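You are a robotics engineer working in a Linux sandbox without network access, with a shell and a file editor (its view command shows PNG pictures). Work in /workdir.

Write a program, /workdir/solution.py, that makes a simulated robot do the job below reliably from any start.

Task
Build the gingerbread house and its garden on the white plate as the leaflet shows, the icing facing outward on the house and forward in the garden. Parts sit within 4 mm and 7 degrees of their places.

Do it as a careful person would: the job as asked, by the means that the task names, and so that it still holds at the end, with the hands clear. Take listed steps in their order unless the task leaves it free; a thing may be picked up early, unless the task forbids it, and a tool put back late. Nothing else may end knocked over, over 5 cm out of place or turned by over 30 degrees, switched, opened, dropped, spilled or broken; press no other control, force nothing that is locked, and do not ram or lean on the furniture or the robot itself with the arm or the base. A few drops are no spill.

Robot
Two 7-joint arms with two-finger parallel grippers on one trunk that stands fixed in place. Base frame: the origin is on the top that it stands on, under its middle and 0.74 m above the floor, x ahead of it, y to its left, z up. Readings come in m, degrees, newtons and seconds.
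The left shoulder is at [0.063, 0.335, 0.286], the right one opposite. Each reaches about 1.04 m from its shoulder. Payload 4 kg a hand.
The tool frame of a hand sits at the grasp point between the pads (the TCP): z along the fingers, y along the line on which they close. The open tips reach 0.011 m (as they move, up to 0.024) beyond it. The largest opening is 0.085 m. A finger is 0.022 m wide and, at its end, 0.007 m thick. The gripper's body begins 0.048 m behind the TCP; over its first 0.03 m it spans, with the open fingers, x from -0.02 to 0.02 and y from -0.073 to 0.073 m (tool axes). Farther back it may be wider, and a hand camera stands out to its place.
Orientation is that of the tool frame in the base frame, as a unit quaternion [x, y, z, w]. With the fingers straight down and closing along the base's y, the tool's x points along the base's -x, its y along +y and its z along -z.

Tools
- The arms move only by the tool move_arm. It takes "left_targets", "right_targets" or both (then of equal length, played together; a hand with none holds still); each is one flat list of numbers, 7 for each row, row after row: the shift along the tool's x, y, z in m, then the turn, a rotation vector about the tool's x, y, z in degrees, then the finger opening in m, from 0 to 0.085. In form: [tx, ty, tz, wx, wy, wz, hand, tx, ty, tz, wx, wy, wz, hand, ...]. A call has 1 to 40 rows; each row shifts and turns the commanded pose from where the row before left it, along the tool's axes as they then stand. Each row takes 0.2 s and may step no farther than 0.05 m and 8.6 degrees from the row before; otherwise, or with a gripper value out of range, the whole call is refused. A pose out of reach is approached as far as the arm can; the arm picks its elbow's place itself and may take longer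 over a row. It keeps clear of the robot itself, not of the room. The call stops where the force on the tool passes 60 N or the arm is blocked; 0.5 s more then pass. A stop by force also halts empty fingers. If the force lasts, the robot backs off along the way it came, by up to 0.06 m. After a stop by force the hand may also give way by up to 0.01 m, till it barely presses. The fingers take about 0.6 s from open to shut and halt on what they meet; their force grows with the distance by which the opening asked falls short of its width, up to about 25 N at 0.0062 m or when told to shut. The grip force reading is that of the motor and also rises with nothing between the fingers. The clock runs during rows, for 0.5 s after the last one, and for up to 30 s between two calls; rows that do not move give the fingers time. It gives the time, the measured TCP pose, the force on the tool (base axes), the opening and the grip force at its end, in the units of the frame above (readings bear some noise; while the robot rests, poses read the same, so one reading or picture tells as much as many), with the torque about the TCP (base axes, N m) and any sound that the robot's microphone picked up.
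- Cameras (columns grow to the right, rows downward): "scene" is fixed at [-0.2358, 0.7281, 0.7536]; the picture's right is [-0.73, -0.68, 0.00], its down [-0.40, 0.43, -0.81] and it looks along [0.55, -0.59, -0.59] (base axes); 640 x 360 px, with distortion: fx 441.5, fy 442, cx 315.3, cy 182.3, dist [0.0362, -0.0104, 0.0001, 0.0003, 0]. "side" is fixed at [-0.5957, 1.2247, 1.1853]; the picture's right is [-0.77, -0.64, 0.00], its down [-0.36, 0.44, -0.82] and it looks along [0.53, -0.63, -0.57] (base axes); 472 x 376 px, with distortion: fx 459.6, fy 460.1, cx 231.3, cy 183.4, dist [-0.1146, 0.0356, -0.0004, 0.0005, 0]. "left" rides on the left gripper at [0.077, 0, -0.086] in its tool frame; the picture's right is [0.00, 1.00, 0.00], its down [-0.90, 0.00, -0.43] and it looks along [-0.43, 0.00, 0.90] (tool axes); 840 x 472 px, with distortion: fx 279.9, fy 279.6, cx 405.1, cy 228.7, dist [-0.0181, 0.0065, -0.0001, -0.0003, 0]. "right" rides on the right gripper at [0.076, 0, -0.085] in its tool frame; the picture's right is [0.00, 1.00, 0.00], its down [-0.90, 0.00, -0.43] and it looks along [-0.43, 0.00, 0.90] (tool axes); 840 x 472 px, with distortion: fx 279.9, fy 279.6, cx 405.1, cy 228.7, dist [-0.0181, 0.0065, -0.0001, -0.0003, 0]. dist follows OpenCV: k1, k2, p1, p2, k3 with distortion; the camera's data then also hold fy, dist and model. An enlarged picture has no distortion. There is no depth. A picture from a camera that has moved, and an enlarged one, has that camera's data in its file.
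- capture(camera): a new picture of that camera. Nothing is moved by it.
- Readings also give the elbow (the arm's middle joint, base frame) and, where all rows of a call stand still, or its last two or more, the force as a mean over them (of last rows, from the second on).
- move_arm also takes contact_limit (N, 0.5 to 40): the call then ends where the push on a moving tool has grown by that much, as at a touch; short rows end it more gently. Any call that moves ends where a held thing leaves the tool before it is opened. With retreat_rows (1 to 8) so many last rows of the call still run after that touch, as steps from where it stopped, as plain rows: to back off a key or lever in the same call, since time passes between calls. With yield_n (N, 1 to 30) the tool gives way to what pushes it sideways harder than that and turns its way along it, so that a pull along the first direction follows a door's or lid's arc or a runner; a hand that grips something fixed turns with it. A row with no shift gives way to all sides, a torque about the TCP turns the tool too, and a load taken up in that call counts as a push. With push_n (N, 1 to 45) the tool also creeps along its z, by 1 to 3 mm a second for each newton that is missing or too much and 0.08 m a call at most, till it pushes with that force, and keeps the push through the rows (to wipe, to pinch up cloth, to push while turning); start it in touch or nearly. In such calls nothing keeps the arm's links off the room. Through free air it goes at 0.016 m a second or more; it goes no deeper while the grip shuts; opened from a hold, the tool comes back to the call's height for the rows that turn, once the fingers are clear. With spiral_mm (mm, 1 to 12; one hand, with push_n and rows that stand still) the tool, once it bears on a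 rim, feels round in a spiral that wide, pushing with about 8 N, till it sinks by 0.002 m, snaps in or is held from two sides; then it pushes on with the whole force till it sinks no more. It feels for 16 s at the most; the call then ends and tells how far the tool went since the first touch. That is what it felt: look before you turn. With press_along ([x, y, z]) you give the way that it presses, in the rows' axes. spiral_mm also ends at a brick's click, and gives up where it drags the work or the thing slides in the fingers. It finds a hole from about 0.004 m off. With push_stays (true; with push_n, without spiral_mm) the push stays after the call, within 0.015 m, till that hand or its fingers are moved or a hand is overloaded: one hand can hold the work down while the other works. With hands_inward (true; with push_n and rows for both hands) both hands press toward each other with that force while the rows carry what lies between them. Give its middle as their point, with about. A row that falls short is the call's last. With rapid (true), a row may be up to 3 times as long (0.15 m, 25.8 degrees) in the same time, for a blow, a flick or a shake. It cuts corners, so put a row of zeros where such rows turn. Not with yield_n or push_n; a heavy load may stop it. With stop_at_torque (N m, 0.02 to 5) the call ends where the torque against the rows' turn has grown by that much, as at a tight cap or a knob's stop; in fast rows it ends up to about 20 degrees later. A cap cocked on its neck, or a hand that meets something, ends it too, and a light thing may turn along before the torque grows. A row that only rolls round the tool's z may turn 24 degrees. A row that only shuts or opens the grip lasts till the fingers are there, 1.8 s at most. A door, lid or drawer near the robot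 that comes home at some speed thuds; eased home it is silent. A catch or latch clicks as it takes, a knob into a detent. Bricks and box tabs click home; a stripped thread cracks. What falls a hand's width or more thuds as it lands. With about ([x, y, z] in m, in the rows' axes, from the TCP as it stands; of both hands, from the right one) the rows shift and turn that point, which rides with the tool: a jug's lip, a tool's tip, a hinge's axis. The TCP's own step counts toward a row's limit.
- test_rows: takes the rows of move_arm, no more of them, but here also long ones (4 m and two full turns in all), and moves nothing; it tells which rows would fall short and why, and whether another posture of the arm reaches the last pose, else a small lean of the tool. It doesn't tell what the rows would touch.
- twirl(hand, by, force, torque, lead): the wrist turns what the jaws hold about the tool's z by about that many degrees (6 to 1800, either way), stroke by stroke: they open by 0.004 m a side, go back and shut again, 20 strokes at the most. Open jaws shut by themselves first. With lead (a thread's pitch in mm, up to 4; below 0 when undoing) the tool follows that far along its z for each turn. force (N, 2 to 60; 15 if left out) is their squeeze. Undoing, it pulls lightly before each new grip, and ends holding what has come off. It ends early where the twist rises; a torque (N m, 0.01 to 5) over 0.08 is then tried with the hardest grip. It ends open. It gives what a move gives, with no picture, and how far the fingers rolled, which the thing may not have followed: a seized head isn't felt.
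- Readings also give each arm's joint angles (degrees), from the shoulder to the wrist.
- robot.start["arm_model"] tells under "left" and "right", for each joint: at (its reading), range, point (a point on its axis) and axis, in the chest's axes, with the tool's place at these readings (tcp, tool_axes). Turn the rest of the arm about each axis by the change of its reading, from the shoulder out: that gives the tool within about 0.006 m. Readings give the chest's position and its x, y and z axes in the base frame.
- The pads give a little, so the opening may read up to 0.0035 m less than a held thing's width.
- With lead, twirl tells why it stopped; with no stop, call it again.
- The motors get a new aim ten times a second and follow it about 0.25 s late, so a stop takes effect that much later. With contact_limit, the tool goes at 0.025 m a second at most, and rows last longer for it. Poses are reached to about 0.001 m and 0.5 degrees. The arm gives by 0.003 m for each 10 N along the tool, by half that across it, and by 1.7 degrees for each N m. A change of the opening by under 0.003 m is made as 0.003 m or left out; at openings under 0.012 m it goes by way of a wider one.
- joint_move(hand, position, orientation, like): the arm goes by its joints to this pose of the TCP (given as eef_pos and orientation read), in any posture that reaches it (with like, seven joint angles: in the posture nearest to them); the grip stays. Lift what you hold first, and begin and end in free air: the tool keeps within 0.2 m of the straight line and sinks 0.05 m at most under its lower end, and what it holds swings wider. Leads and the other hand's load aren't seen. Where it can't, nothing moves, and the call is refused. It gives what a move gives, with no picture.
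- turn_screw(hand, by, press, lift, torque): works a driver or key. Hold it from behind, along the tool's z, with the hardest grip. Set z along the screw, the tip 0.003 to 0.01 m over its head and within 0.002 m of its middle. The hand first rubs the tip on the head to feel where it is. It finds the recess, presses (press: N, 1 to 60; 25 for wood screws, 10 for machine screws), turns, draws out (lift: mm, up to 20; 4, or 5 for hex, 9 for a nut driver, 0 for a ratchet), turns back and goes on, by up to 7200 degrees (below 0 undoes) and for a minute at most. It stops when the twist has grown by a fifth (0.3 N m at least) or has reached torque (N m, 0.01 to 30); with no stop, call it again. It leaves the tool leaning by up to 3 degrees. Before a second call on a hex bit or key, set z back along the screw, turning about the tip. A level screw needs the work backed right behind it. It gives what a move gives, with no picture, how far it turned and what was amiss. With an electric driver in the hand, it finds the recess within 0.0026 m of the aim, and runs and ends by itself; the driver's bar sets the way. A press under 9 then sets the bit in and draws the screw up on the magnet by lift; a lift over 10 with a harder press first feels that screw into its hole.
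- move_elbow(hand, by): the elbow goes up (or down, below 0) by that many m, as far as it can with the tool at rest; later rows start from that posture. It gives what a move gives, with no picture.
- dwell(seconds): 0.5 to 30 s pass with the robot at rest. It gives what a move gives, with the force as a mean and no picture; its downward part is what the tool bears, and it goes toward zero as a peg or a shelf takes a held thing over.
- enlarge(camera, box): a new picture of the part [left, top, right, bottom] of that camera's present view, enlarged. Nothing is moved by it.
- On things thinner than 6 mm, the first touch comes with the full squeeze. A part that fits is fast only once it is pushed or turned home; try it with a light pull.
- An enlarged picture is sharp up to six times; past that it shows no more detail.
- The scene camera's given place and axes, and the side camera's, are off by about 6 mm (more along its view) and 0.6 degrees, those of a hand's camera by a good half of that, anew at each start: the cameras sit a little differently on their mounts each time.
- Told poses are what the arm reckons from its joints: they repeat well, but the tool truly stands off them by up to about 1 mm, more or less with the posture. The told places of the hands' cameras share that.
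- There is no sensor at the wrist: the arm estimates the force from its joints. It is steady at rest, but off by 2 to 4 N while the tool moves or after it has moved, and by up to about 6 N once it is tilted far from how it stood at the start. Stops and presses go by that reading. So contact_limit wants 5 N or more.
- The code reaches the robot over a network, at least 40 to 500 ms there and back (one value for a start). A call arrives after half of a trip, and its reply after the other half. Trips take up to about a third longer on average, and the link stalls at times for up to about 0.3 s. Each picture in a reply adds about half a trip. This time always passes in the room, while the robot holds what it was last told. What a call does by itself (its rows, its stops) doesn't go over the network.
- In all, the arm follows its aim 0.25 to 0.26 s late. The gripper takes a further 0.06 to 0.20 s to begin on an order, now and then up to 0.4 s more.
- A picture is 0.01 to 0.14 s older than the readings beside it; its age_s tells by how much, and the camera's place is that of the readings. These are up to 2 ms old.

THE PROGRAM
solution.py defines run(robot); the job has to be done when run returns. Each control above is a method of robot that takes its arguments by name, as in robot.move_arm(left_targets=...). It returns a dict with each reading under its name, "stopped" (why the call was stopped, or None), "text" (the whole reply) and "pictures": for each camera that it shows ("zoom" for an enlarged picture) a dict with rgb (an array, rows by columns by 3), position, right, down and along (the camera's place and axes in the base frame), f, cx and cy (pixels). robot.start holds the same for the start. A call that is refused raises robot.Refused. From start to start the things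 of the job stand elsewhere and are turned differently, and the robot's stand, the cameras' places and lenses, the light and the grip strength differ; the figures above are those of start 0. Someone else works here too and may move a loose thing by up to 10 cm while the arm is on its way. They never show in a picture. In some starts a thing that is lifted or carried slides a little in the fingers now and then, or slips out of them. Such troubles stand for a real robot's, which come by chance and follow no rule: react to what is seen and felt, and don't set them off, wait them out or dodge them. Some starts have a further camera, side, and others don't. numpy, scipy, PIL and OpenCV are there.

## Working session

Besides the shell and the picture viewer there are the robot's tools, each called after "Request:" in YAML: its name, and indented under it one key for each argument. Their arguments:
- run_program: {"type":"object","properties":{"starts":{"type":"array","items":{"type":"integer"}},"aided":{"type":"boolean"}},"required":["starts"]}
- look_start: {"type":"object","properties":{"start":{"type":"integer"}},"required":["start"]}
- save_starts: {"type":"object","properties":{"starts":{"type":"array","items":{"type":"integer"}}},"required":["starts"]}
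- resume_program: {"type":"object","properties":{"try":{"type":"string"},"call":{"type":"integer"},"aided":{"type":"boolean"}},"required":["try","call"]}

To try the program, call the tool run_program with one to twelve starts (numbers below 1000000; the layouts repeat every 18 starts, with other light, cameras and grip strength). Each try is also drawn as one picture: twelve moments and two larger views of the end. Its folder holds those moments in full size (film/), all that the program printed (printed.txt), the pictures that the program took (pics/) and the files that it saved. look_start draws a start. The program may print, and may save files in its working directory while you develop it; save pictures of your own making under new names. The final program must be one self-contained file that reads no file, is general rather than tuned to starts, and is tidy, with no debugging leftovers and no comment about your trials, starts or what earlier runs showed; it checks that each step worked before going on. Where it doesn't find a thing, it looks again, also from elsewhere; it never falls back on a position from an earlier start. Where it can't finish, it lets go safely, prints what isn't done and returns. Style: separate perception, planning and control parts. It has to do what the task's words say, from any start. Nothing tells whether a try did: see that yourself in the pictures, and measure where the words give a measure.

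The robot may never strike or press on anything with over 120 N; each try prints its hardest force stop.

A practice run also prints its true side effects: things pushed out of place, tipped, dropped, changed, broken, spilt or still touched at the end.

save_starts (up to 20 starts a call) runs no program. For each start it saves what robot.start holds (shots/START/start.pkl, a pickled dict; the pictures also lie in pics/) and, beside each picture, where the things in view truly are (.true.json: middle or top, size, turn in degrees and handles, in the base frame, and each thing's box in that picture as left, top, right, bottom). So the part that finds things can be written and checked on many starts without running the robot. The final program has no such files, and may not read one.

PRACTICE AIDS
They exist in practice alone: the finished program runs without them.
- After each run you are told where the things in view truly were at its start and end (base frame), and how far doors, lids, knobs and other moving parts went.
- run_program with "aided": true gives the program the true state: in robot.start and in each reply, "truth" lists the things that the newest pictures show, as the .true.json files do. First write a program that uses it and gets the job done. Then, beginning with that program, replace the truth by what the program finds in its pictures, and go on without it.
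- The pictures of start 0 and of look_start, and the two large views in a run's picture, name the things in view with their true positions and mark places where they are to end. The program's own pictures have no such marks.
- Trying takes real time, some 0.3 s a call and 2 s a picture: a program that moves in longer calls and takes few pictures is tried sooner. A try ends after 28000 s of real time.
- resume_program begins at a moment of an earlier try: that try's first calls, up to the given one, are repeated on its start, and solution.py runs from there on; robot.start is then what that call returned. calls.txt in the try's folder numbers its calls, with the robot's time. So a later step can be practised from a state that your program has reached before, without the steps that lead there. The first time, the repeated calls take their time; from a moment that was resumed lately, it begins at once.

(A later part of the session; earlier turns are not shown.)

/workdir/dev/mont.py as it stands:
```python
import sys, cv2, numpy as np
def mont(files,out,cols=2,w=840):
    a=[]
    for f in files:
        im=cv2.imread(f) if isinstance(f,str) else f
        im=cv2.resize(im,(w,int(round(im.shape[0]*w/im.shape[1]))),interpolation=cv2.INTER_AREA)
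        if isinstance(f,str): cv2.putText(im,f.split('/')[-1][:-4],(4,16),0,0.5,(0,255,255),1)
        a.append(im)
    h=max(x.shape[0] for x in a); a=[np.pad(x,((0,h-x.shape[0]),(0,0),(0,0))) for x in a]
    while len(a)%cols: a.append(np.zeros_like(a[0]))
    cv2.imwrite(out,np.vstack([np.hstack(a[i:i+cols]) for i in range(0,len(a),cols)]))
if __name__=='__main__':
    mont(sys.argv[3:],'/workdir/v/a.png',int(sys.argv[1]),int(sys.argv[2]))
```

Request:
run_program:
  starts: [121,122,123,124,125,126,127,128,129,130,131,132]

```text
start 121: the program ran to its end; ended at 1424 s after 814 calls; force stops 0; side effects: none; picture: runs/034_start121/film.png
truly, at the start (base frame, m): building plate middle [0.271, -0.058, 0.008], turned 2.0 degrees; door gable middle [0.318, 0.334, 0.063], turned -90.0 degrees; window gable middle [0.393, 0.334, 0.063], turned -90.0 degrees; side wall biscuit middle [0.249, 0.334, 0.037], turned -90.0 degrees; side wall biscuit middle [0.184, 0.334, 0.037], turned -90.0 degrees; biscuit tree middle [0.382, -0.277, 0.043], turned -95.0 degrees; biscuit tree middle [0.375, -0.361, 0.043], turned -95.0 degrees; gingerbread man middle [0.367, -0.446, 0.04], turned -95.0 degrees; biscuit fence middle [0.204, -0.265, 0.026], turned -95.0 degrees; biscuit fence middle [0.288, -0.273, 0.026], turned -95.0 degrees; roof biscuit middle [0.361, 0.199, 0.016], turned -90.0 degrees; roof biscuit middle [0.217, 0.199, 0.016], turned -90.0 degrees; candy stick middle [0.233, -0.444, 0.021], turned -95.0 degrees; red lollipop middle [0.316, -0.345, 0.013], turned -119.0 degrees; yellow lollipop middle [0.205, -0.366, 0.042], turned -95.0 degrees; yellow t-shirt middle [0.539, -0.02, 0.04], its own corners (two of the hem, then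 the upper outer ends) [[0.458, -0.015, 0.007], [0.534, 0.003, 0.006], [0.555, -0.118, 0.006], [0.478, 0.053, 0.008]], the middle of its top edge [0.631, -0.073, 0.007], 17% lying open
truly, at the end (base frame, m): building plate middle [0.271, -0.058, 0.008], turned 2.0 degrees; door gable middle [0.272, -0.078, 0.063], turned 2.0 degrees; window gable middle [0.268, 0.017, 0.063], turned -178.0 degrees; side wall biscuit middle [0.316, -0.028, 0.037], turned 92.0 degrees; side wall biscuit middle [0.223, -0.032, 0.037], turned -88.0 degrees; biscuit tree middle [0.173, -0.013, 0.043], turned 2.0 degrees; biscuit tree middle [0.365, -0.006, 0.043], turned 2.0 degrees; gingerbread man middle [0.273, -0.138, 0.04], turned 2.0 degrees; biscuit fence middle [0.201, -0.139, 0.026], turned 3.0 degrees; biscuit fence middle [0.347, -0.134, 0.026], turned 2.0 degrees; roof biscuit middle [0.308, -0.029, 0.099], turned -178.0 degrees; roof biscuit middle [0.232, -0.032, 0.099], turned 2.0 degrees; candy stick middle [0.27, -0.03, 0.126], turned 2.0 degrees; red lollipop middle [0.173, -0.082, 0.042], turned 134.0 degrees; yellow lollipop middle [0.369, -0.074, 0.042], turned -129.0 degrees; leaflet middle [0.552, 0.358, 0.133], turned -91.0 degrees
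The house and its garden are built.

start 122: the program ran to its end; ended at 1490 s after 841 calls; force stops 0; side effects: none; picture: runs/034_start122/film.png
truly, at the start (base frame, m): building plate middle [0.249, -0.051, 0.008], turned -90.0 degrees; door gable middle [0.368, 0.334, 0.063], turned -90.0 degrees; window gable middle [0.443, 0.334, 0.063], turned -90.0 degrees; side wall biscuit middle [0.299, 0.334, 0.037], turned -90.0 degrees; side wall biscuit middle [0.234, 0.334, 0.037], turned -90.0 degrees; biscuit tree middle [0.385, -0.26, 0.043], turned -90.0 degrees; biscuit tree middle [0.385, -0.345, 0.043], turned -90.0 degrees; gingerbread man middle [0.386, -0.43, 0.04], turned -90.0 degrees; biscuit fence middle [0.206, -0.266, 0.026], turned -90.0 degrees; biscuit fence middle [0.291, -0.265, 0.026], turned -90.0 degrees; roof biscuit middle [0.411, 0.199, 0.016], turned -90.0 degrees; roof biscuit middle [0.267, 0.199, 0.016], turned -90.0 degrees; candy stick middle [0.252, -0.44, 0.021], turned -90.0 degrees; red lollipop middle [0.351, -0.316, 0.013], turned -136.0 degrees; yellow lollipop middle [0.217, -0.366, 0.042], turned -90.0 degrees; yellow t-shirt middle [0.589, -0.02, 0.04], its own corners (two of the hem, then the upper outer ends) [[0.508, -0.015, 0.007], [0.584, 0.003, 0.006], [0.605, -0.118, 0.006], [0.528, 0.053, 0.008]], the middle of its top edge [0.681, -0.073, 0.007], 17% lying open
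truly, at the end (base frame, m): building plate middle [0.249, -0.051, 0.008], turned -90.0 degrees; door gable middle [0.229, -0.051, 0.063], turned -90.0 degrees; window gable middle [0.325, -0.052, 0.063], turned 90.0 degrees; side wall biscuit middle [0.277, -0.005, 0.037], turned 180.0 degrees; side wall biscuit middle [0.278, -0.098, 0.037], turned 0.0 degrees; biscuit tree middle [0.297, -0.147, 0.043], turned -90.0 degrees; biscuit tree middle [0.298, 0.044, 0.043], turned -90.0 degrees; gingerbread man middle [0.17, -0.051, 0.04], turned -90.0 degrees; biscuit fence middle [0.171, -0.125, 0.026], turned -90.0 degrees; biscuit fence middle [0.171, 0.022, 0.026], turned -90.0 degrees; roof biscuit middle [0.277, -0.09, 0.099], turned 90.0 degrees; roof biscuit middle [0.277, -0.013, 0.099], turned -90.0 degrees; candy stick middle [0.278, -0.051, 0.126], turned -90.0 degrees; red lollipop middle [0.229, 0.046, 0.042], turned 50.0 degrees; yellow lollipop middle [0.229, -0.15, 0.042], turned 157.0 degrees; leaflet middle [0.59, 0.36, 0.133], turned -90.0 degrees
The house and its garden are built.

start 123: the program ran to its end; ended at 1560 s after 697 calls; force stops 0; side effects: gb roof0 broken; picture: runs/034_start123/film.png
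truly, at the start (base frame, m): building plate middle [0.278, -0.076, 0.008], turned 12.0 degrees; door gable middle [0.368, 0.284, 0.063], turned -90.0 degrees; window gable middle [0.443, 0.284, 0.063], turned -90.0 degrees; side wall biscuit middle [0.299, 0.284, 0.037], turned -90.0 degrees; side wall biscuit middle [0.234, 0.284, 0.037], turned -90.0 degrees; biscuit tree middle [0.428, -0.313, 0.043], turned -88.0 degrees; biscuit tree middle [0.431, -0.398, 0.043], turned -88.0 degrees; gingerbread man middle [0.433, -0.483, 0.04], turned -88.0 degrees; biscuit fence middle [0.249, -0.324, 0.026], turned -88.0 degrees; biscuit fence middle [0.334, -0.321, 0.026], turned -88.0 degrees; roof biscuit middle [0.411, 0.149, 0.016], turned -90.0 degrees; roof biscuit middle [0.267, 0.149, 0.016], turned -90.0 degrees; candy stick middle [0.3, -0.498, 0.021], turned -88.0 degrees; red lollipop middle [0.388, -0.429, 0.014], turned 60.0 degrees; yellow lollipop middle [0.263, -0.424, 0.042], turned -88.0 degrees; yellow t-shirt middle [0.589, -0.07, 0.04], its own corners (two of the hem, then the upper outer ends) [[0.508, -0.065, 0.007], [0.584, -0.047, 0.006], [0.605, -0.168, 0.006], [0.528, 0.003, 0.008]], the middle of its top edge [0.681, -0.123, 0.007], 17% lying open
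truly, at the end (base frame, m): building plate middle [0.278, -0.076, 0.008], turned 12.0 degrees; door gable middle [0.282, -0.095, 0.063], turned 12.0 degrees; window gable middle [0.263, -0.002, 0.063], turned -168.0 degrees; side wall biscuit middle [0.225, -0.058, 0.037], turned -78.0 degrees; side wall biscuit middle [0.318, -0.039, 0.037], turned 102.0 degrees; biscuit tree middle [0.428, -0.313, 0.043], turned -88.0 degrees; biscuit tree middle [0.431, -0.398, 0.043], turned -88.0 degrees; gingerbread man middle [0.433, -0.483, 0.04], turned -88.0 degrees; biscuit fence middle [0.249, -0.324, 0.026], turned -88.0 degrees; biscuit fence middle [0.334, -0.321, 0.026], turned -88.0 degrees; roof biscuit middle [9.297, -13.802, -60.732], turned -91.0 degrees; roof biscuit middle [0.31, -0.04, 0.099], turned -168.0 degrees; candy stick middle [0.3, -0.498, 0.021], turned -88.0 degrees; red lollipop middle [0.388, -0.429, 0.014], turned 60.0 degrees; yellow lollipop middle [0.263, -0.424, 0.042], turned -88.0 degrees; blue biscuit tray middle [0.337, -0.401, 0.01], turned -88.0 degrees
Setback: the fingers did not get hold of the roof
Setback: the roof is not where it was
Setback: no roof was found
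Setback: no roof was found
Setback: no roof was found
Not done: roof, candy stick, tree, tree, yellow lollipop, red lollipop, fence, fence, gingerbread man

start 124: the program ran to its end; ended at 1525 s after 846 calls; force stops 0; side effects: none; picture: runs/034_start124/film.png
truly, at the start (base frame, m): building plate middle [0.266, 0.011, 0.008], turned -68.0 degrees; door gable middle [0.368, 0.384, 0.063], turned -90.0 degrees; window gable middle [0.443, 0.384, 0.063], turned -90.0 degrees; side wall biscuit middle [0.299, 0.384, 0.037], turned -90.0 degrees; side wall biscuit middle [0.234, 0.384, 0.037], turned -90.0 degrees; biscuit tree middle [0.399, -0.239, 0.043], turned -96.0 degrees; biscuit tree middle [0.391, -0.323, 0.043], turned -96.0 degrees; gingerbread man middle [0.382, -0.408, 0.04], turned -96.0 degrees; biscuit fence middle [0.221, -0.225, 0.026], turned -96.0 degrees; biscuit fence middle [0.306, -0.234, 0.026], turned -96.0 degrees; roof biscuit middle [0.411, 0.249, 0.016], turned -90.0 degrees; roof biscuit middle [0.267, 0.249, 0.016], turned -90.0 degrees; candy stick middle [0.248, -0.404, 0.021], turned -96.0 degrees; red lollipop middle [0.278, -0.371, 0.014], turned -91.0 degrees; yellow lollipop middle [0.221, -0.326, 0.042], turned -96.0 degrees; yellow t-shirt middle [0.589, 0.03, 0.04], its own corners (two of the hem, then the upper outer ends) [[0.508, 0.035, 0.007], [0.584, 0.053, 0.006], [0.605, -0.068, 0.006], [0.528, 0.103, 0.008]], the middle of its top edge [0.681, -0.023, 0.007], 17% lying open
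truly, at the end (base frame, m): building plate middle [0.266, 0.011, 0.008], turned -68.0 degrees; door gable middle [0.247, 0.004, 0.063], turned -68.0 degrees; window gable middle [0.336, 0.039, 0.063], turned 112.0 degrees; side wall biscuit middle [0.309, -0.021, 0.037], turned 22.0 degrees; side wall biscuit middle [0.274, 0.065, 0.037], turned -158.0 degrees; biscuit tree middle [0.347, -0.059, 0.043], turned -68.0 degrees; biscuit tree middle [0.275, 0.119, 0.043], turned -68.0 degrees; gingerbread man middle [0.192, -0.018, 0.04], turned -68.0 degrees; biscuit fence middle [0.221, -0.085, 0.026], turned -68.0 degrees; biscuit fence middle [0.166, 0.05, 0.026], turned -68.0 degrees; roof biscuit middle [0.306, -0.014, 0.099], turned 112.0 degrees; roof biscuit middle [0.278, 0.057, 0.099], turned -68.0 degrees; candy stick middle [0.291, 0.021, 0.126], turned 112.0 degrees; red lollipop middle [0.211, 0.095, 0.042], turned 166.0 degrees; yellow lollipop middle [0.284, -0.087, 0.042], turned -58.0 degrees; leaflet middle [0.601, 0.411, 0.133], turned -91.0 degrees
The house and its garden are built.

start 125: the program ran to its end; ended at 1493 s after 833 calls; force stops 0; side effects: none; picture: runs/034_start125/film.png
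truly, at the start (base frame, m): building plate middle [0.268, 0.017, 0.008], turned -23.0 degrees; door gable middle [0.368, 0.384, 0.063], turned -90.0 degrees; window gable middle [0.443, 0.384, 0.063], turned -90.0 degrees; side wall biscuit middle [0.299, 0.384, 0.037], turned -90.0 degrees; side wall biscuit middle [0.234, 0.384, 0.037], turned -90.0 degrees; biscuit tree middle [0.421, -0.221, 0.043], turned -93.0 degrees; biscuit tree middle [0.417, -0.306, 0.043], turned -93.0 degrees; gingerbread man middle [0.413, -0.391, 0.04], turned -93.0 degrees; biscuit fence middle [0.243, -0.218, 0.026], turned -93.0 degrees; biscuit fence middle [0.328, -0.222, 0.026], turned -93.0 degrees; roof biscuit middle [0.411, 0.249, 0.016], turned -90.0 degrees; roof biscuit middle [0.267, 0.249, 0.016], turned -90.0 degrees; candy stick middle [0.279, -0.395, 0.021], turned -93.0 degrees; red lollipop middle [0.3, -0.329, 0.014], turned -40.0 degrees; yellow lollipop middle [0.248, -0.318, 0.042], turned -93.0 degrees; yellow t-shirt middle [0.589, 0.03, 0.04], its own corners (two of the hem, then the upper outer ends) [[0.508, 0.035, 0.007], [0.584, 0.053, 0.006], [0.605, -0.068, 0.006], [0.528, 0.103, 0.008]], the middle of its top edge [0.681, -0.023, 0.007], 17% lying open
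truly, at the end (base frame, m): building plate middle [0.268, 0.017, 0.008], turned -23.0 degrees; door gable middle [0.26, -0.002, 0.063], turned -23.0 degrees; window gable middle [0.298, 0.086, 0.063], turned 157.0 degrees; side wall biscuit middle [0.322, 0.025, 0.037], turned 67.0 degrees; side wall biscuit middle [0.237, 0.061, 0.037], turned -114.0 degrees; biscuit tree middle [0.199, 0.1, 0.043], turned -23.0 degrees; biscuit tree middle [0.376, 0.024, 0.043], turned -24.0 degrees; gingerbread man middle [0.237, -0.056, 0.04], turned -24.0 degrees; biscuit fence middle [0.305, -0.084, 0.026], turned -23.0 degrees; biscuit fence middle [0.171, -0.026, 0.026], turned -23.0 degrees; roof biscuit middle [0.314, 0.028, 0.099], turned 157.0 degrees; roof biscuit middle [0.244, 0.058, 0.099], turned -23.0 degrees; candy stick middle [0.28, 0.043, 0.126], turned -23.0 degrees; red lollipop middle [0.172, 0.035, 0.042], turned 40.0 degrees; yellow lollipop middle [0.35, -0.04, 0.042], turned -24.0 degrees; leaflet middle [0.59, 0.41, 0.133], turned -90.0 degrees
Setback: the fingers did not get hold of the roof
The house and its garden are built.

start 126: the program ran to its end; ended at 1809 s after 984 calls; force stops 0; side effects: none; picture: runs/034_start126/film.png
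truly, at the start (base frame, m): building plate middle [0.184, -0.012, 0.008], turned -90.0 degrees; door gable middle [0.318, 0.384, 0.063], turned -90.0 degrees; window gable middle [0.393, 0.384, 0.063], turned -90.0 degrees; side wall biscuit middle [0.249, 0.384, 0.037], turned -90.0 degrees; side wall biscuit middle [0.184, 0.384, 0.037], turned -90.0 degrees; biscuit tree middle [0.373, -0.221, 0.043], turned -90.0 degrees; biscuit tree middle [0.373, -0.306, 0.043], turned -90.0 degrees; gingerbread man middle [0.374, -0.391, 0.04], turned -90.0 degrees; biscuit fence middle [0.194, -0.227, 0.026], turned -90.0 degrees; biscuit fence middle [0.279, -0.227, 0.026], turned -90.0 degrees; roof biscuit middle [0.361, 0.249, 0.016], turned -90.0 degrees; roof biscuit middle [0.217, 0.249, 0.016], turned -90.0 degrees; candy stick middle [0.24, -0.402, 0.021], turned -90.0 degrees; red lollipop middle [0.336, -0.347, 0.014], turned 131.0 degrees; yellow lollipop middle [0.205, -0.327, 0.042], turned -90.0 degrees; yellow t-shirt middle [0.539, 0.03, 0.04], its own corners (two of the hem, then the upper outer ends) [[0.458, 0.035, 0.007], [0.534, 0.053, 0.006], [0.555, -0.068, 0.006], [0.478, 0.103, 0.008]], the middle of its top edge [0.631, -0.023, 0.007], 17% lying open
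truly, at the end (base frame, m): building plate middle [0.184, -0.012, 0.008], turned -90.0 degrees; door gable middle [0.165, -0.012, 0.063], turned -90.0 degrees; window gable middle [0.26, -0.013, 0.063], turned 90.0 degrees; side wall biscuit middle [0.213, 0.034, 0.037], turned 180.0 degrees; side wall biscuit middle [0.213, -0.059, 0.037], turned 0.0 degrees; biscuit tree middle [0.234, 0.084, 0.043], turned -90.0 degrees; biscuit tree middle [0.232, -0.109, 0.043], turned -90.0 degrees; gingerbread man middle [0.105, -0.012, 0.04], turned -90.0 degrees; biscuit fence middle [0.106, -0.084, 0.026], turned -90.0 degrees; biscuit fence middle [0.107, 0.061, 0.026], turned -90.0 degrees; roof biscuit middle [0.212, -0.051, 0.099], turned 90.0 degrees; roof biscuit middle [0.212, 0.026, 0.099], turned -90.0 degrees; candy stick middle [0.212, -0.012, 0.126], turned -90.0 degrees; red lollipop middle [0.165, 0.086, 0.042], turned 160.0 degrees; yellow lollipop middle [0.164, -0.11, 0.042], turned 162.0 degrees; leaflet middle [0.54, 0.41, 0.133], turned -90.0 degrees
Setback: the window gable does not go into its place
The house and its garden are built.

start 127: the program ran to its end; ended at 1433 s after 750 calls; force stops 0; side effects: none; picture: runs/034_start127/film.png
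truly, at the start (base frame, m): building plate middle [0.283, -0.033, 0.008], turned -180.0 degrees; door gable middle [0.368, 0.334, 0.063], turned -90.0 degrees; window gable middle [0.443, 0.334, 0.063], turned -90.0 degrees; side wall biscuit middle [0.299, 0.334, 0.037], turned -90.0 degrees; side wall biscuit middle [0.234, 0.334, 0.037], turned -90.0 degrees; biscuit tree middle [0.423, -0.257, 0.043], turned -85.0 degrees; biscuit tree middle [0.43, -0.342, 0.043], turned -85.0 degrees; gingerbread man middle [0.437, -0.427, 0.04], turned -85.0 degrees; biscuit fence middle [0.245, -0.277, 0.026], turned -85.0 degrees; biscuit fence middle [0.33, -0.27, 0.026], turned -85.0 degrees; roof biscuit middle [0.411, 0.199, 0.016], turned -90.0 degrees; roof biscuit middle [0.267, 0.199, 0.016], turned -90.0 degrees; candy stick middle [0.305, -0.448, 0.021], turned -85.0 degrees; red lollipop middle [0.314, -0.408, 0.014], turned 141.0 degrees; yellow lollipop middle [0.263, -0.376, 0.042], turned -85.0 degrees; yellow t-shirt middle [0.589, -0.02, 0.04], its own corners (two of the hem, then the upper outer ends) [[0.508, -0.015, 0.007], [0.584, 0.003, 0.006], [0.605, -0.118, 0.006], [0.528, 0.053, 0.008]], the middle of its top edge [0.681, -0.073, 0.007], 17% lying open
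truly, at the end (base frame, m): building plate middle [0.283, -0.033, 0.008], turned -180.0 degrees; door gable middle [0.282, -0.013, 0.063], turned -180.0 degrees; window gable middle [0.283, -0.109, 0.063], turned 0.0 degrees; side wall biscuit middle [0.329, -0.061, 0.037], turned 90.0 degrees; side wall biscuit middle [0.236, -0.061, 0.037], turned -89.0 degrees; biscuit tree middle [0.187, -0.082, 0.043], turned -180.0 degrees; biscuit tree middle [0.379, -0.081, 0.043], turned -180.0 degrees; gingerbread man middle [0.282, 0.046, 0.04], turned -180.0 degrees; biscuit fence middle [0.209, 0.045, 0.026], turned -180.0 degrees; biscuit fence middle [0.356, 0.045, 0.026], turned 180.0 degrees; roof biscuit middle [0.321, -0.061, 0.099], turned -180.0 degrees; roof biscuit middle [0.244, -0.061, 0.099], turned 0.0 degrees; candy stick middle [0.283, -0.06, 0.126], turned 0.0 degrees; red lollipop middle [0.379, -0.011, 0.042], turned 104.0 degrees; yellow lollipop middle [0.184, -0.013, 0.042], turned 36.0 degrees; leaflet middle [0.59, 0.36, 0.133], turned -90.0 degrees
The house and its garden are built.

start 128: the program ran to its end; ended at 1367 s after 777 calls; force stops 0; side effects: none; picture: runs/034_start128/film.png
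truly, at the start (base frame, m): building plate middle [0.262, -0.007, 0.008], turned -86.0 degrees; door gable middle [0.368, 0.384, 0.063], turned -90.0 degrees; window gable middle [0.443, 0.384, 0.063], turned -90.0 degrees; side wall biscuit middle [0.299, 0.384, 0.037], turned -90.0 degrees; side wall biscuit middle [0.234, 0.384, 0.037], turned -90.0 degrees; biscuit tree middle [0.407, -0.244, 0.043], turned -98.0 degrees; biscuit tree middle [0.395, -0.329, 0.043], turned -98.0 degrees; gingerbread man middle [0.382, -0.413, 0.04], turned -98.0 degrees; biscuit fence middle [0.23, -0.223, 0.026], turned -98.0 degrees; biscuit fence middle [0.314, -0.236, 0.026], turned -98.0 degrees; roof biscuit middle [0.411, 0.249, 0.016], turned -90.0 degrees; roof biscuit middle [0.267, 0.249, 0.016], turned -90.0 degrees; candy stick middle [0.249, -0.403, 0.021], turned -98.0 degrees; red lollipop middle [0.258, -0.36, 0.014], turned 82.0 degrees; yellow lollipop middle [0.225, -0.324, 0.042], turned -98.0 degrees; yellow t-shirt middle [0.589, 0.03, 0.04], its own corners (two of the hem, then the upper outer ends) [[0.508, 0.035, 0.007], [0.584, 0.053, 0.006], [0.605, -0.068, 0.006], [0.528, 0.103, 0.008]], the middle of its top edge [0.681, -0.023, 0.007], 17% lying open
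truly, at the end (base frame, m): building plate middle [0.262, -0.007, 0.008], turned -86.0 degrees; door gable middle [0.242, -0.008, 0.063], turned -86.0 degrees; window gable middle [0.337, -0.002, 0.063], turned 94.0 degrees; side wall biscuit middle [0.293, -0.051, 0.037], turned 3.0 degrees; side wall biscuit middle [0.287, 0.042, 0.037], turned -176.0 degrees; biscuit tree middle [0.304, 0.092, 0.043], turned -86.0 degrees; biscuit tree middle [0.317, -0.099, 0.043], turned -86.0 degrees; gingerbread man middle [0.183, -0.012, 0.04], turned -86.0 degrees; biscuit fence middle [0.189, -0.085, 0.026], turned -87.0 degrees; biscuit fence middle [0.18, 0.06, 0.026], turned -86.0 degrees; roof biscuit middle [0.292, -0.043, 0.099], turned 94.0 degrees; roof biscuit middle [0.287, 0.033, 0.099], turned -86.0 degrees; candy stick middle [0.29, -0.005, 0.126], turned -86.0 degrees; red lollipop middle [0.235, 0.089, 0.042], turned 166.0 degrees; yellow lollipop middle [0.249, -0.106, 0.042], turned -156.0 degrees; leaflet middle [0.594, 0.413, 0.133], turned -91.0 degrees
The house and its garden are built.

start 129: the program ran to its end; ended at 1400 s after 738 calls; force stops 0; side effects: none; picture: runs/034_start129/film.png
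truly, at the start (base frame, m): building plate middle [0.268, 0.02, 0.008], turned 7.0 degrees; door gable middle [0.368, 0.384, 0.063], turned -90.0 degrees; window gable middle [0.443, 0.384, 0.063], turned -90.0 degrees; side wall biscuit middle [0.299, 0.384, 0.037], turned -90.0 degrees; side wall biscuit middle [0.234, 0.384, 0.037], turned -90.0 degrees; biscuit tree middle [0.405, -0.252, 0.043], turned -98.0 degrees; biscuit tree middle [0.393, -0.336, 0.043], turned -98.0 degrees; gingerbread man middle [0.382, -0.421, 0.04], turned -98.0 degrees; biscuit fence middle [0.227, -0.233, 0.026], turned -98.0 degrees; biscuit fence middle [0.312, -0.244, 0.026], turned -98.0 degrees; roof biscuit middle [0.411, 0.249, 0.016], turned -90.0 degrees; roof biscuit middle [0.267, 0.249, 0.016], turned -90.0 degrees; candy stick middle [0.248, -0.412, 0.021], turned -98.0 degrees; red lollipop middle [0.276, -0.369, 0.014], turned -17.0 degrees; yellow lollipop middle [0.224, -0.333, 0.042], turned -98.0 degrees; yellow t-shirt middle [0.589, 0.03, 0.04], its own corners (two of the hem, then the upper outer ends) [[0.508, 0.035, 0.007], [0.584, 0.053, 0.006], [0.605, -0.068, 0.006], [0.528, 0.103, 0.008]], the middle of its top edge [0.681, -0.023, 0.007], 17% lying open
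truly, at the end (base frame, m): building plate middle [0.268, 0.02, 0.008], turned 7.0 degrees; door gable middle [0.271, 0.001, 0.063], turned 7.0 degrees; window gable middle [0.26, 0.096, 0.063], turned -173.0 degrees; side wall biscuit middle [0.311, 0.054, 0.037], turned 96.0 degrees; side wall biscuit middle [0.219, 0.043, 0.037], turned -83.0 degrees; biscuit tree middle [0.167, 0.058, 0.043], turned 6.0 degrees; biscuit tree middle [0.359, 0.08, 0.043], turned 6.0 degrees; gingerbread man middle [0.277, -0.058, 0.04], turned 6.0 degrees; biscuit fence middle [0.204, -0.065, 0.026], turned 7.0 degrees; biscuit fence middle [0.35, -0.049, 0.026], turned 7.0 degrees; roof biscuit middle [0.303, 0.052, 0.099], turned -173.0 degrees; roof biscuit middle [0.227, 0.045, 0.099], turned -173.0 degrees; candy stick middle [0.265, 0.05, 0.126], turned 6.0 degrees; red lollipop middle [0.175, -0.008, 0.042], turned 153.0 degrees; yellow lollipop middle [0.368, 0.012, 0.042], turned -122.0 degrees; leaflet middle [0.601, 0.413, 0.133], turned -91.0 degrees
The house and its garden are built.

start 130: the program ran to its end; ended at 1328 s after 759 calls; force stops 0; side effects: none; picture: runs/034_start130/film.png
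truly, at the start (base frame, m): building plate middle [0.309, -0.017, 0.008], turned -87.0 degrees; door gable middle [0.368, 0.384, 0.063], turned -90.0 degrees; window gable middle [0.443, 0.384, 0.063], turned -90.0 degrees; side wall biscuit middle [0.299, 0.384, 0.037], turned -90.0 degrees; side wall biscuit middle [0.234, 0.384, 0.037], turned -90.0 degrees; biscuit tree middle [0.394, -0.231, 0.043], turned -91.0 degrees; biscuit tree middle [0.393, -0.316, 0.043], turned -91.0 degrees; gingerbread man middle [0.393, -0.401, 0.04], turned -91.0 degrees; biscuit fence middle [0.215, -0.234, 0.026], turned -91.0 degrees; biscuit fence middle [0.3, -0.235, 0.026], turned -91.0 degrees; roof biscuit middle [0.411, 0.249, 0.016], turned -90.0 degrees; roof biscuit middle [0.267, 0.249, 0.016], turned -90.0 degrees; candy stick middle [0.259, -0.409, 0.021], turned -91.0 degrees; red lollipop middle [0.331, -0.34, 0.014], turned -19.0 degrees; yellow lollipop middle [0.224, -0.334, 0.042], turned -91.0 degrees; yellow t-shirt middle [0.589, 0.03, 0.04], its own corners (two of the hem, then the upper outer ends) [[0.508, 0.035, 0.007], [0.584, 0.053, 0.006], [0.605, -0.068, 0.006], [0.528, 0.103, 0.008]], the middle of its top edge [0.681, -0.023, 0.007], 17% lying open
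truly, at the end (base frame, m): building plate middle [0.309, -0.017, 0.008], turned -87.0 degrees; door gable middle [0.289, -0.018, 0.063], turned -87.0 degrees; window gable middle [0.385, -0.014, 0.063], turned 93.0 degrees; side wall biscuit middle [0.34, -0.063, 0.037], turned 3.0 degrees; side wall biscuit middle [0.335, 0.03, 0.037], turned -177.0 degrees; biscuit tree middle [0.353, 0.081, 0.043], turned -88.0 degrees; biscuit tree middle [0.362, -0.111, 0.043], turned -87.0 degrees; gingerbread man middle [0.23, -0.021, 0.04], turned -87.0 degrees; biscuit fence middle [0.235, -0.094, 0.026], turned -87.0 degrees; biscuit fence middle [0.228, 0.051, 0.026], turned -88.0 degrees; roof biscuit middle [0.336, 0.022, 0.099], turned -87.0 degrees; roof biscuit middle [0.34, -0.054, 0.099], turned 93.0 degrees; candy stick middle [0.337, -0.016, 0.126], turned -87.0 degrees; red lollipop middle [0.285, 0.079, 0.042], turned -38.0 degrees; yellow lollipop middle [0.295, -0.114, 0.042], turned 171.0 degrees; leaflet middle [0.59, 0.41, 0.133], turned -90.0 degrees
The house and its garden are built.

start 131: the program ran to its end; ended at 1588 s after 787 calls; force stops 0; side effects: none; picture: runs/034_start131/film.png
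truly, at the start (base frame, m): building plate middle [0.317, 0.014, 0.008], turned -91.0 degrees; door gable middle [0.368, 0.384, 0.063], turned -90.0 degrees; window gable middle [0.443, 0.384, 0.063], turned -90.0 degrees; side wall biscuit middle [0.299, 0.384, 0.037], turned -90.0 degrees; side wall biscuit middle [0.234, 0.384, 0.037], turned -90.0 degrees; biscuit tree middle [0.419, -0.261, 0.043], turned -103.0 degrees; biscuit tree middle [0.4, -0.343, 0.043], turned -103.0 degrees; gingerbread man middle [0.382, -0.426, 0.04], turned -103.0 degrees; biscuit fence middle [0.243, -0.226, 0.026], turned -103.0 degrees; biscuit fence middle [0.326, -0.245, 0.026], turned -103.0 degrees; roof biscuit middle [0.411, 0.249, 0.016], turned -90.0 degrees; roof biscuit middle [0.267, 0.249, 0.016], turned -90.0 degrees; candy stick middle [0.249, -0.407, 0.021], turned -103.0 degrees; red lollipop middle [0.287, -0.263, 0.014], turned 24.0 degrees; yellow lollipop middle [0.231, -0.326, 0.042], turned -103.0 degrees; yellow t-shirt middle [0.589, 0.03, 0.04], its own corners (two of the hem, then the upper outer ends) [[0.508, 0.035, 0.007], [0.584, 0.053, 0.006], [0.605, -0.068, 0.006], [0.528, 0.103, 0.008]], the middle of its top edge [0.681, -0.023, 0.007], 17% lying open
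truly, at the end (base frame, m): building plate middle [0.317, 0.014, 0.008], turned -91.0 degrees; door gable middle [0.297, 0.014, 0.063], turned -91.0 degrees; window gable middle [0.393, 0.013, 0.063], turned 89.0 degrees; side wall biscuit middle [0.344, -0.034, 0.037], turned -1.0 degrees; side wall biscuit middle [0.346, 0.06, 0.037], turned 179.0 degrees; biscuit tree middle [0.367, 0.109, 0.043], turned -91.0 degrees; biscuit tree middle [0.364, -0.083, 0.043], turned -91.0 degrees; gingerbread man middle [0.237, 0.014, 0.04], turned -90.0 degrees; biscuit fence middle [0.238, -0.059, 0.026], turned -91.0 degrees; biscuit fence middle [0.24, 0.088, 0.026], turned -91.0 degrees; roof biscuit middle [0.344, -0.025, 0.099], turned 89.0 degrees; roof biscuit middle [0.345, 0.052, 0.099], turned -91.0 degrees; candy stick middle [0.345, 0.014, 0.126], turned -91.0 degrees; red lollipop middle [0.298, 0.112, 0.042], turned 18.0 degrees; yellow lollipop middle [0.295, -0.084, 0.042], turned -82.0 degrees; leaflet middle [0.59, 0.41, 0.133], turned -90.0 degrees
The house and its garden are built.

start 132: the program ran to its end; ended at 1322 s after 694 calls; force stops 0; side effects: none; picture: runs/034_start132/film.png
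truly, at the start (base frame, m): building plate middle [0.299, -0.039, 0.008], turned -2.0 degrees; door gable middle [0.368, 0.334, 0.063], turned -90.0 degrees; window gable middle [0.443, 0.334, 0.063], turned -90.0 degrees; side wall biscuit middle [0.299, 0.334, 0.037], turned -90.0 degrees; side wall biscuit middle [0.234, 0.334, 0.037], turned -90.0 degrees; biscuit tree middle [0.391, -0.259, 0.043], turned -89.0 degrees; biscuit tree middle [0.392, -0.344, 0.043], turned -89.0 degrees; gingerbread man middle [0.393, -0.429, 0.04], turned -89.0 degrees; biscuit fence middle [0.213, -0.266, 0.026], turned -89.0 degrees; biscuit fence middle [0.298, -0.265, 0.026], turned -89.0 degrees; roof biscuit middle [0.411, 0.199, 0.016], turned -90.0 degrees; roof biscuit middle [0.267, 0.199, 0.016], turned -90.0 degrees; candy stick middle [0.26, -0.44, 0.021], turned -89.0 degrees; red lollipop middle [0.265, -0.4, 0.014], turned 99.0 degrees; yellow lollipop middle [0.224, -0.366, 0.042], turned -89.0 degrees; yellow t-shirt middle [0.589, -0.02, 0.04], its own corners (two of the hem, then the upper outer ends) [[0.508, -0.015, 0.007], [0.584, 0.003, 0.006], [0.605, -0.118, 0.006], [0.528, 0.053, 0.008]], the middle of its top edge [0.681, -0.073, 0.007], 17% lying open
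truly, at the end (base frame, m): building plate middle [0.299, -0.04, 0.008], turned -2.0 degrees; door gable middle [0.299, -0.059, 0.063], turned -2.0 degrees; window gable middle [0.302, 0.036, 0.063], turned 178.0 degrees; side wall biscuit middle [0.346, -0.012, 0.037], turned 88.0 degrees; side wall biscuit middle [0.254, -0.01, 0.037], turned -92.0 degrees; biscuit tree middle [0.205, 0.012, 0.043], turned -2.0 degrees; biscuit tree middle [0.397, 0.006, 0.043], turned -2.0 degrees; gingerbread man middle [0.296, -0.119, 0.04], turned -2.0 degrees; biscuit fence middle [0.223, -0.115, 0.026], turned -2.0 degrees; biscuit fence middle [0.369, -0.12, 0.026], turned -2.0 degrees; roof biscuit middle [0.262, -0.01, 0.099], turned -2.0 degrees; roof biscuit middle [0.338, -0.013, 0.099], turned -2.0 degrees; candy stick middle [0.3, -0.012, 0.126], turned -2.0 degrees; red lollipop middle [0.2, -0.059, 0.042], turned 32.0 degrees; yellow lollipop middle [0.399, -0.063, 0.042], turned -140.0 degrees; leaflet middle [0.59, 0.36, 0.133], turned -90.0 degrees
The house and its garden are built.
```

```bash
cd /workdir && grep -n "==\|TROUBLE\|STOPPED\|TEXT" runs/034_start123/log.txt | cut -c1-200; awk '/== roof/{c++} c>=2' runs/034_start123/log.txt | grep -v "plate q" | head -90 | cut -c1-200
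```

```text
33:[ 153 c46] == window gable by left cost 0.9
80:[ 255 c92] == side wall by right cost 1.5
140:[ 354 c150] == side wall by left cost 3.3
188:[ 434 c196] == door gable by left cost 0.6
234:[ 507 c240] == roof by right cost 4.1
284:[ 598 c292] == roof by left cost 4.6
314:[ 669 c327] TROUBLE the fingers did not get hold of the roof
334:[ 734 c357] == roof by left cost 4.8
339:[ 751 c364] TROUBLE the roof is not where it was
358:[ 813 c392] == roof by left cost 4.8
363:[ 831 c400] STOPPED left stopped in row 2 (left hand): the force on the tool changed by as much as was asked; the commanded pose now lies on the row's line, as far along as the tool got [ 0.5 -0.5
419:[ 924 c452] TROUBLE no roof was found
494:[1248 c573] TROUBLE no roof was found
567:[1552 c694] TROUBLE no roof was found
[ 598 c292] == roof by left cost 4.6
[ 616 c298]    > k080_pick
[ 616 c298]   pick look q 0.99 n 220 [-0.38  0.07 -1.39 -0.   -0.05 -0.  ]
[ 619 c300]    > k081_pick
[ 619 c300]   pick look q 0.99 n 193 [-0.03  0.13  0.11 -0.   -0.01 -0.  ]
[ 622 c302]   at grasp [ 0.1  -0.55  0.02  0.05 -0.17  0.04]
[ 624 c303]    grip 18.3 -> 18.4 0.1 N
[ 626 c304]    grip 17.5 -> 17.2 0.0 N
[ 628 c305]    grip 16.4 -> 16.4 0.0 N
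[ 630 c306]    grip 15.8 -> 16.4 0.0 N
[ 631 c307]    grip 15.8 -> 16.4 0.2 N
[ 633 c308]    grip 15.8 -> 16.4 0.1 N
[ 635 c309]    grip 15.8 -> 16.4 0.1 N
[ 637 c310]    grip 15.8 -> 16.4 0.1 N
[ 639 c311]    grip 15.8 -> 16.4 0.1 N
[ 641 c312]    grip 15.8 -> 16.4 0.1 N
[ 643 c313]    grip 15.8 -> 16.4 0.1 N
[ 645 c314]    grip 15.8 -> 16.4 0.1 N
[ 646 c315]    grip 15.8 -> 16.4 0.0 N
[ 648 c316]    grip 15.8 -> 16.4 0.1 N
[ 650 c317]    grip 15.8 -> 16.4 0.2 N
[ 652 c318]    grip 15.8 -> 16.4 0.1 N
[ 654 c319]    grip 15.8 -> 16.4 0.0 N
[ 656 c320]    grip 15.8 -> 16.4 0.0 N
[ 658 c321]    grip 15.8 -> 16.4 0.1 N
[ 660 c322]    grip 15.8 -> 16.4 0.2 N
[ 662 c323]    grip 15.8 -> 16.4 0.0 N
[ 664 c324]    grip 15.8 -> 16.4 0.1 N
[ 666 c325]    grip 15.8 -> 16.4 0.1 N
[ 668 c326]    grip 15.8 -> 16.4 0.0 N
[ 669 c327] TROUBLE the fingers did not get hold of the roof
[ 689 c338]    > k082_view
[ 689 c338] plate [277.97 -78.37  16.  ] 11.94 0.9876543209876543
[ 706 c344]    > k083_view
[ 709 c346]    > k084_view
[ 713 c349]    > k085_view
[ 713 c349]    again red lollipop q 0.94 [-0.09  0.52 -0.41 -0.05 -0.    0.01]
[ 713 c349]    again fence q 0.98 [-0.48  0.18 -0.04 -0.    0.    0.14]
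[ 713 c349]    again fence q 0.92 [-0.47  0.2  -0.04 -0.    0.    0.06]
[ 713 c349]    again yellow lollipop q 0.89 [-0.35 -0.71  0.05 -0.    0.    0.9 ]
[ 713 c349]    again gingerbread man q 0.92 [-0.3   0.32 -0.02  0.   -0.   -0.28]
[ 713 c349]    again tree q 0.76 [-0.49  0.32 -0.    0.    0.    0.68]
[ 713 c349]    again tree q 0.75 [-0.14  0.33 -0.01  0.    0.   -0.39]
[ 713 c349]    again candy stick q 0.68 [ 0.38  0.61  0.01 -0.   -0.   -0.2 ]
[ 713 c349]    found candy stick [ 300.29 -498.15   21.01] 1.65 q 0.67 True
[ 728 c353]    > k086_view
[ 730 c355]    > k087_view
[ 734 c357]    > k088_view
[ 734 c357]    again roof q 0.10 [-0.74 -0.    1.59  0.    2.14  0.  ]
[ 734 c357]    found roof [357.72 174.65   9.21] -0.64 q 0.61 True
[ 734 c357] == roof by left cost 4.8
[ 748 c362]    > k089_pick
[ 748 c362]   pick look q 0.72 n 220 [-3.3  -0.07 -1.43 -0.    0.07 -0.  ]
[ 751 c364]    > k090_pick
[ 751 c364]   pick look q 0.02 n 209 [-1.69 -0.13 -0.2  -0.   -0.09 -0.  ]
[ 751 c364] TROUBLE the roof is not where it was
[ 770 c373]    > k091_view
[ 770 c373] plate [278.6  -78.61  16.  ] 11.89 0.9958677685950413
[ 784 c378]    > k092_view
[ 787 c380]    > k093_view
[ 792 c383]    > k094_view
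[ 792 c383]    again red lollipop q 0.94 [ 0.    0.46  0.18 -0.01 -0.    0.  ]
[ 792 c383]    again fence q 0.97 [-0.31  0.4  -0.04 -0.    0.   -0.22]
[ 792 c383]    again fence q 0.93 [-0.24  0.37 -0.04 -0.    0.    0.02]
[ 792 c383]    again yellow lollipop q 0.94 [-0.21 -0.15  0.05 -0.   -0.    0.32]
[ 792 c383]    again gingerbread man q 0.91 [-0.28  0.32 -0.01  0.   -0.   -0.06]
[ 792 c383]    again tree q 0.78 [-0.35  0.3  -0.    0.    0.   -0.54]
[ 792 c383]    again tree q 0.75 [-0.36  0.36 -0.01  0.    0.    0.32]
[ 792 c383]    again candy stick q 0.66 [ 0.65  0.36  0.01 -0.    0.   -0.01]
[ 792 c383]    found candy stick [ 300.92 -497.77   21.01] 1.66 q 0.67 True
[ 807 c388]    > k095_view
[ 810 c390]    > k096_view
[ 813 c392]    > k097_view
[ 813 c392]    again roof q 1.00 [ 0.27 -0.04  1.65 -0.   -0.04  0.  ]
[ 813 c392] == roof by left cost 4.8
[ 824 c396]    > k098_pick
[ 824 c396]   pick look q 0.80 n 220 [-1.25 -0.11 -0.97 -0.   -0.03  0.  ]
[ 827 c398]    > k099_pick
[ 827 c398]   pick look q 0.58 n 193 [ 0.29 -0.09 -0.39 -0.    0.05 -0.  ]
[ 831 c400] STOPPED left stopped in row 2 (left hand): the force on the tool changed by as much as was asked; the commanded pose now lies on the row's line, as far along as the tool got [ 0.5 -0.5  1.
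[ 832 c401]   at grasp [ 0.14  0.22 -2.28 -0.09 -0.07 -0.16]
[ 834 c402]    grip 18.3 -> 35.2 19.7 N
[ 835 c403]    grip 18.3 -> 35.2 20.1 N
[ 837 c404]    grip 18.3 -> 35.2 20.1 N
[ 838 c405]    grip 18.3 -> 35.2 18.9 N
[ 840 c406]    grip 18.3 -> 35.2 20.4 N
[ 841 c407]    grip 18.3 -> 35.2 20.2 N
[ 845 c409]   lifted gap 35.2 force 20.6
[ 858 c415]   watcher True [ 0.2  -0.05  0.16]
[ 858 c417]    > k100_put
```

```bash
cd /workdir && python3 dev/near.py 034; grep -n "class Grip" -A48 src/s4_planning.py
```

```text
034_start122 yellow lollipop [ 876 c510] REFUSED joint_move it found no way there; nothing moved {'position': array([-0.  , -0.27,  0.23]), 'like': array([-167.2 ,   55.77,    0. 
034_start122 yellow lollipop [ 886 c515] REFUSED joint_move it found no way there; nothing moved {'position': array([-0.  , -0.27,  0.23]), 'like': array([-167.2 ,   55.77,    0. 
034_start122 yellow lollipop [ 897 c520] REFUSED joint_move it found no way there; nothing moved {'position': array([-0.  , -0.27,  0.23]), 'like': array([-167.2 ,   55.77,    0. 
034_start122 yellow lollipop [ 901 c523] REFUSED joint_move it found no way there; nothing moved {'position': array([-0.  , -0.27,  0.23]), 'like': array([-167.2 ,   55.77,    0. 
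034_start123 roof [ 669 c327] TROUBLE the fingers did not get hold of the roof
034_start123 roof [ 751 c364]   pick look q 0.02 n 209 [-1.69 -0.13 -0.2  -0.   -0.09 -0.  ]
034_start123 roof [ 751 c364] TROUBLE the roof is not where it was
034_start123 roof [ 827 c398]   pick look q 0.58 n 193 [ 0.29 -0.09 -0.39 -0.    0.05 -0.  ]
034_start123 roof [ 831 c400] STOPPED left stopped in row 2 (left hand): the force on the tool changed by as much as was asked; the commanded pose now lies on the row's
034_start123 roof [ 834 c402]    grip 18.3 -> 35.2 19.7 N
034_start123 roof [ 835 c403]    grip 18.3 -> 35.2 20.1 N
034_start123 roof [ 837 c404]    grip 18.3 -> 35.2 20.1 N
034_start123 roof [ 838 c405]    grip 18.3 -> 35.2 18.9 N
034_start123 roof [ 840 c406]    grip 18.3 -> 35.2 20.4 N
034_start123 roof [ 841 c407]    grip 18.3 -> 35.2 20.2 N
034_start123 roof [ 866 c421]    part q 0.45 [(67, 146), (103, 233)] [-0.19 -0.6   0.51 
034_start123 roof [ 873 c425]    part q 0.41 [(74, 140), (76, 222)] [ 0.59  0.25 -1.09  
034_start123 roof [ 878 c430]    part q 0.42 [(74, 139), (75, 215)] [-0.32  0.29 -0.26  
034_start123 roof [ 886 c436]    part q 0.03 [(0, 157), (8, 150)] [ 0.32 -0.89  0.81  0.
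034_start123 roof [ 924 c452] REOPEN roof
034_start123 roof [ 924 c452] TROUBLE no roof was found
034_start123 roof [1115 c524] REFUSED joint_move it found no way there; nothing moved {'position': array([ 0.2 , -0.36,  0.27]), 'like': array([ 61.86, -20.24,   0.  , 
034_start123 roof [1121 c527] REFUSED joint_move it found no way there; nothing moved {'position': array([ 0.2 , -0.36,  0.27]), 'like': array([ 61.86, -20.24,   0.  , 
034_start123 roof [1127 c530] REFUSED joint_move it found no way there; nothing moved {'position': array([ 0.2 , -0.36,  0.27]), 'like': array([ 61.86, -20.24,   0.  , 
034_start123 roof [1132 c533] REFUSED joint_move it found no way there; nothing moved {'position': array([ 0.2 , -0.36,  0.27]), 'like': array([ 61.86, -20.24,   0.  , 
034_start123 roof [1248 c573] TROUBLE no roof was found
034_start123 roof [1430 c645] REFUSED joint_move it found no way there; nothing moved {'position': array([ 0.2 , -0.36,  0.27]), 'like': array([ 61.86, -20.24,   0.  , 
034_start123 roof [1436 c648] REFUSED joint_move it found no way there; nothing moved {'position': array([ 0.2 , -0.36,  0.27]), 'like': array([ 61.86, -20.24,   0.  , 
034_start123 roof [1443 c651] REFUSED joint_move it found no way there; nothing moved {'position': array([ 0.2 , -0.36,  0.27]), 'like': array([ 61.86, -20.24,   0.  , 
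034_start123 roof [1447 c654] REFUSED joint_move it found no way there; nothing moved {'position': array([ 0.2 , -0.36,  0.27]), 'like': array([ 61.86, -20.24,   0.  , 
034_start123 roof [1552 c694] TROUBLE no roof was found
034_start125 roof [ 551 c293] TROUBLE the fingers did not get hold of the roof
034_start126 window gable [ 303 c151] TROUBLE the window gable does not go into its place
034_start128 candy stick [ 680 c381] STOPPED left stopped in row 3 (left hand): the force on the tool changed by as much as was asked; the commanded pose now lies on the row's
034_start132 window gable [ 172 c53] STOPPED left stopped in row 2 (left hand): the force on the tool changed by as much as was asked; the commanded pose now lies on the row's 
window gable             entry tries {1: 7, 2: 4, 10: 1} grip cycles med 4 max 8
side wall                entry tries {1: 16, 2: 6, 3: 2} grip cycles med 4 max 9
door gable               entry tries {1: 5, 2: 1, 3: 4, 8: 2} grip cycles med 4 max 8
roof                     entry tries {0: 3, 1: 23, 2: 1} grip cycles med 5 max 24
candy stick              entry tries {1: 11} grip cycles med 4 max 6
tree                     entry tries {1: 22} grip cycles med 4 max 6
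yellow lollipop          entry tries {1: 11} grip cycles med 7 max 17
red lollipop             entry tries {0: 8, 1: 10, 2: 1} grip cycles med 8 max 15
fence                    entry tries {1: 17, 2: 3, 3: 2} grip cycles med 4 max 13
gingerbread man          entry tries {1: 10, 2: 1} grip cycles med 7 max 10
red lollipop (stick)     entry tries {0: 2} grip cycles med 5 max 7
265:class Grip:
266-    """The opening that the fingers read on a thing, the least that may be asked without harm, and a firm force."""
267-    width: float
268-    least: float
269-    firm: float = 2.9
270-
271-
272-FACE_GRIP = Grip(6.9 * MM, 6.1 * MM)
273-KNOB_GRIP = Grip(17.0 * MM, 15.8 * MM)
274-HEAD_GRIP = Grip(20.8 * MM, 19.5 * MM)
275-BALL_GRIP = Grip(23.5 * MM, 20.0 * MM)
276-STICK_GRIP = Grip(6.2 * MM, 5.5 * MM, firm=1.4)
277-CANDY_GRIP = Grip(10.6 * MM, 9.4 * MM)
278-FACE_SPOTS = {WINDOW_GABLE: [(0, 103)], DOOR_GABLE: [(0, 103)], TREE: [(0, 65)], MAN: [(0, 61)],
279-              WALL: [(0, 54), (-16, 54), (16, 54)], FENCE: [(0, 30), (-14.4, 30), (14.4, 30)]}
280-
281-
282-@dataclass(eq=False)
283-class Grasp:
284-    """The tool's pose in a part's frame, and the spot between the pads in the tool's frame."""
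285-    tool: np.ndarray
286-    spot: np.ndarray
287-    grip: Grip
288-    cost: float
289-
290-
291-def pinches(frame, tilt, grip, depth, cost=0.0, sideways=0.0):
292-    """Both ways to pinch a frame's origin along its y, coming down its z and tilted about that y."""
293-    for flip in (1, -1):
294-        spot = np.array([flip * sideways, 0.0, FINGER_TIP - depth])
295-        tool = frame @ turn("y", 180 + tilt) @ turn("z", 90 - 90 * flip) @ shift(*-spot)
296-        yield Grasp(tool, spot, grip, cost)
297-
298-
299-def low_corner_depth(reach, tilt):
300-    """How far past a spot the tips may go if their lowest corner is to reach so far below it."""
301-    return (reach - 11 * MM * abs(np.sin(np.radians(tilt)))) / np.cos(np.radians(tilt))
302-
303-
304-def grasps_of(part):
305-    """The grasps that suit a part's shape and come more or less from above."""
306-    shape, grasps = part.shape, []
307-    for x, z in FACE_SPOTS.get(shape, []):
308-        for tilt in span(-55, 55, 5):
309-            grasps += pinches(shift(x * MM, 0, z * MM), tilt, FACE_GRIP, 9 * MM, abs(x) / 12)
310-    if shape is MAN:
311-        for tilt in span(-30, 30, 7.5):
312-            depth = min(6.5 * MM, low_corner_depth(9 * MM, tilt))
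313-            grasps += pinches(shift(z=59.5 * MM) @ turn("z", 90), tilt, HEAD_GRIP, depth)
```

```bash
cd /workdir && d=runs/034_start123 && python3 dev/mont.py 3 620 $d/k081_pick.jpg $d/k086_view.jpg $d/k087_view.jpg $d/k089_pick.jpg $d/k090_pick.jpg $d/k096_view.jpg $d/k098_pick.jpg $d/k099_pick.jpg $d/k100_put.jpg
```

```text
(no output)
```

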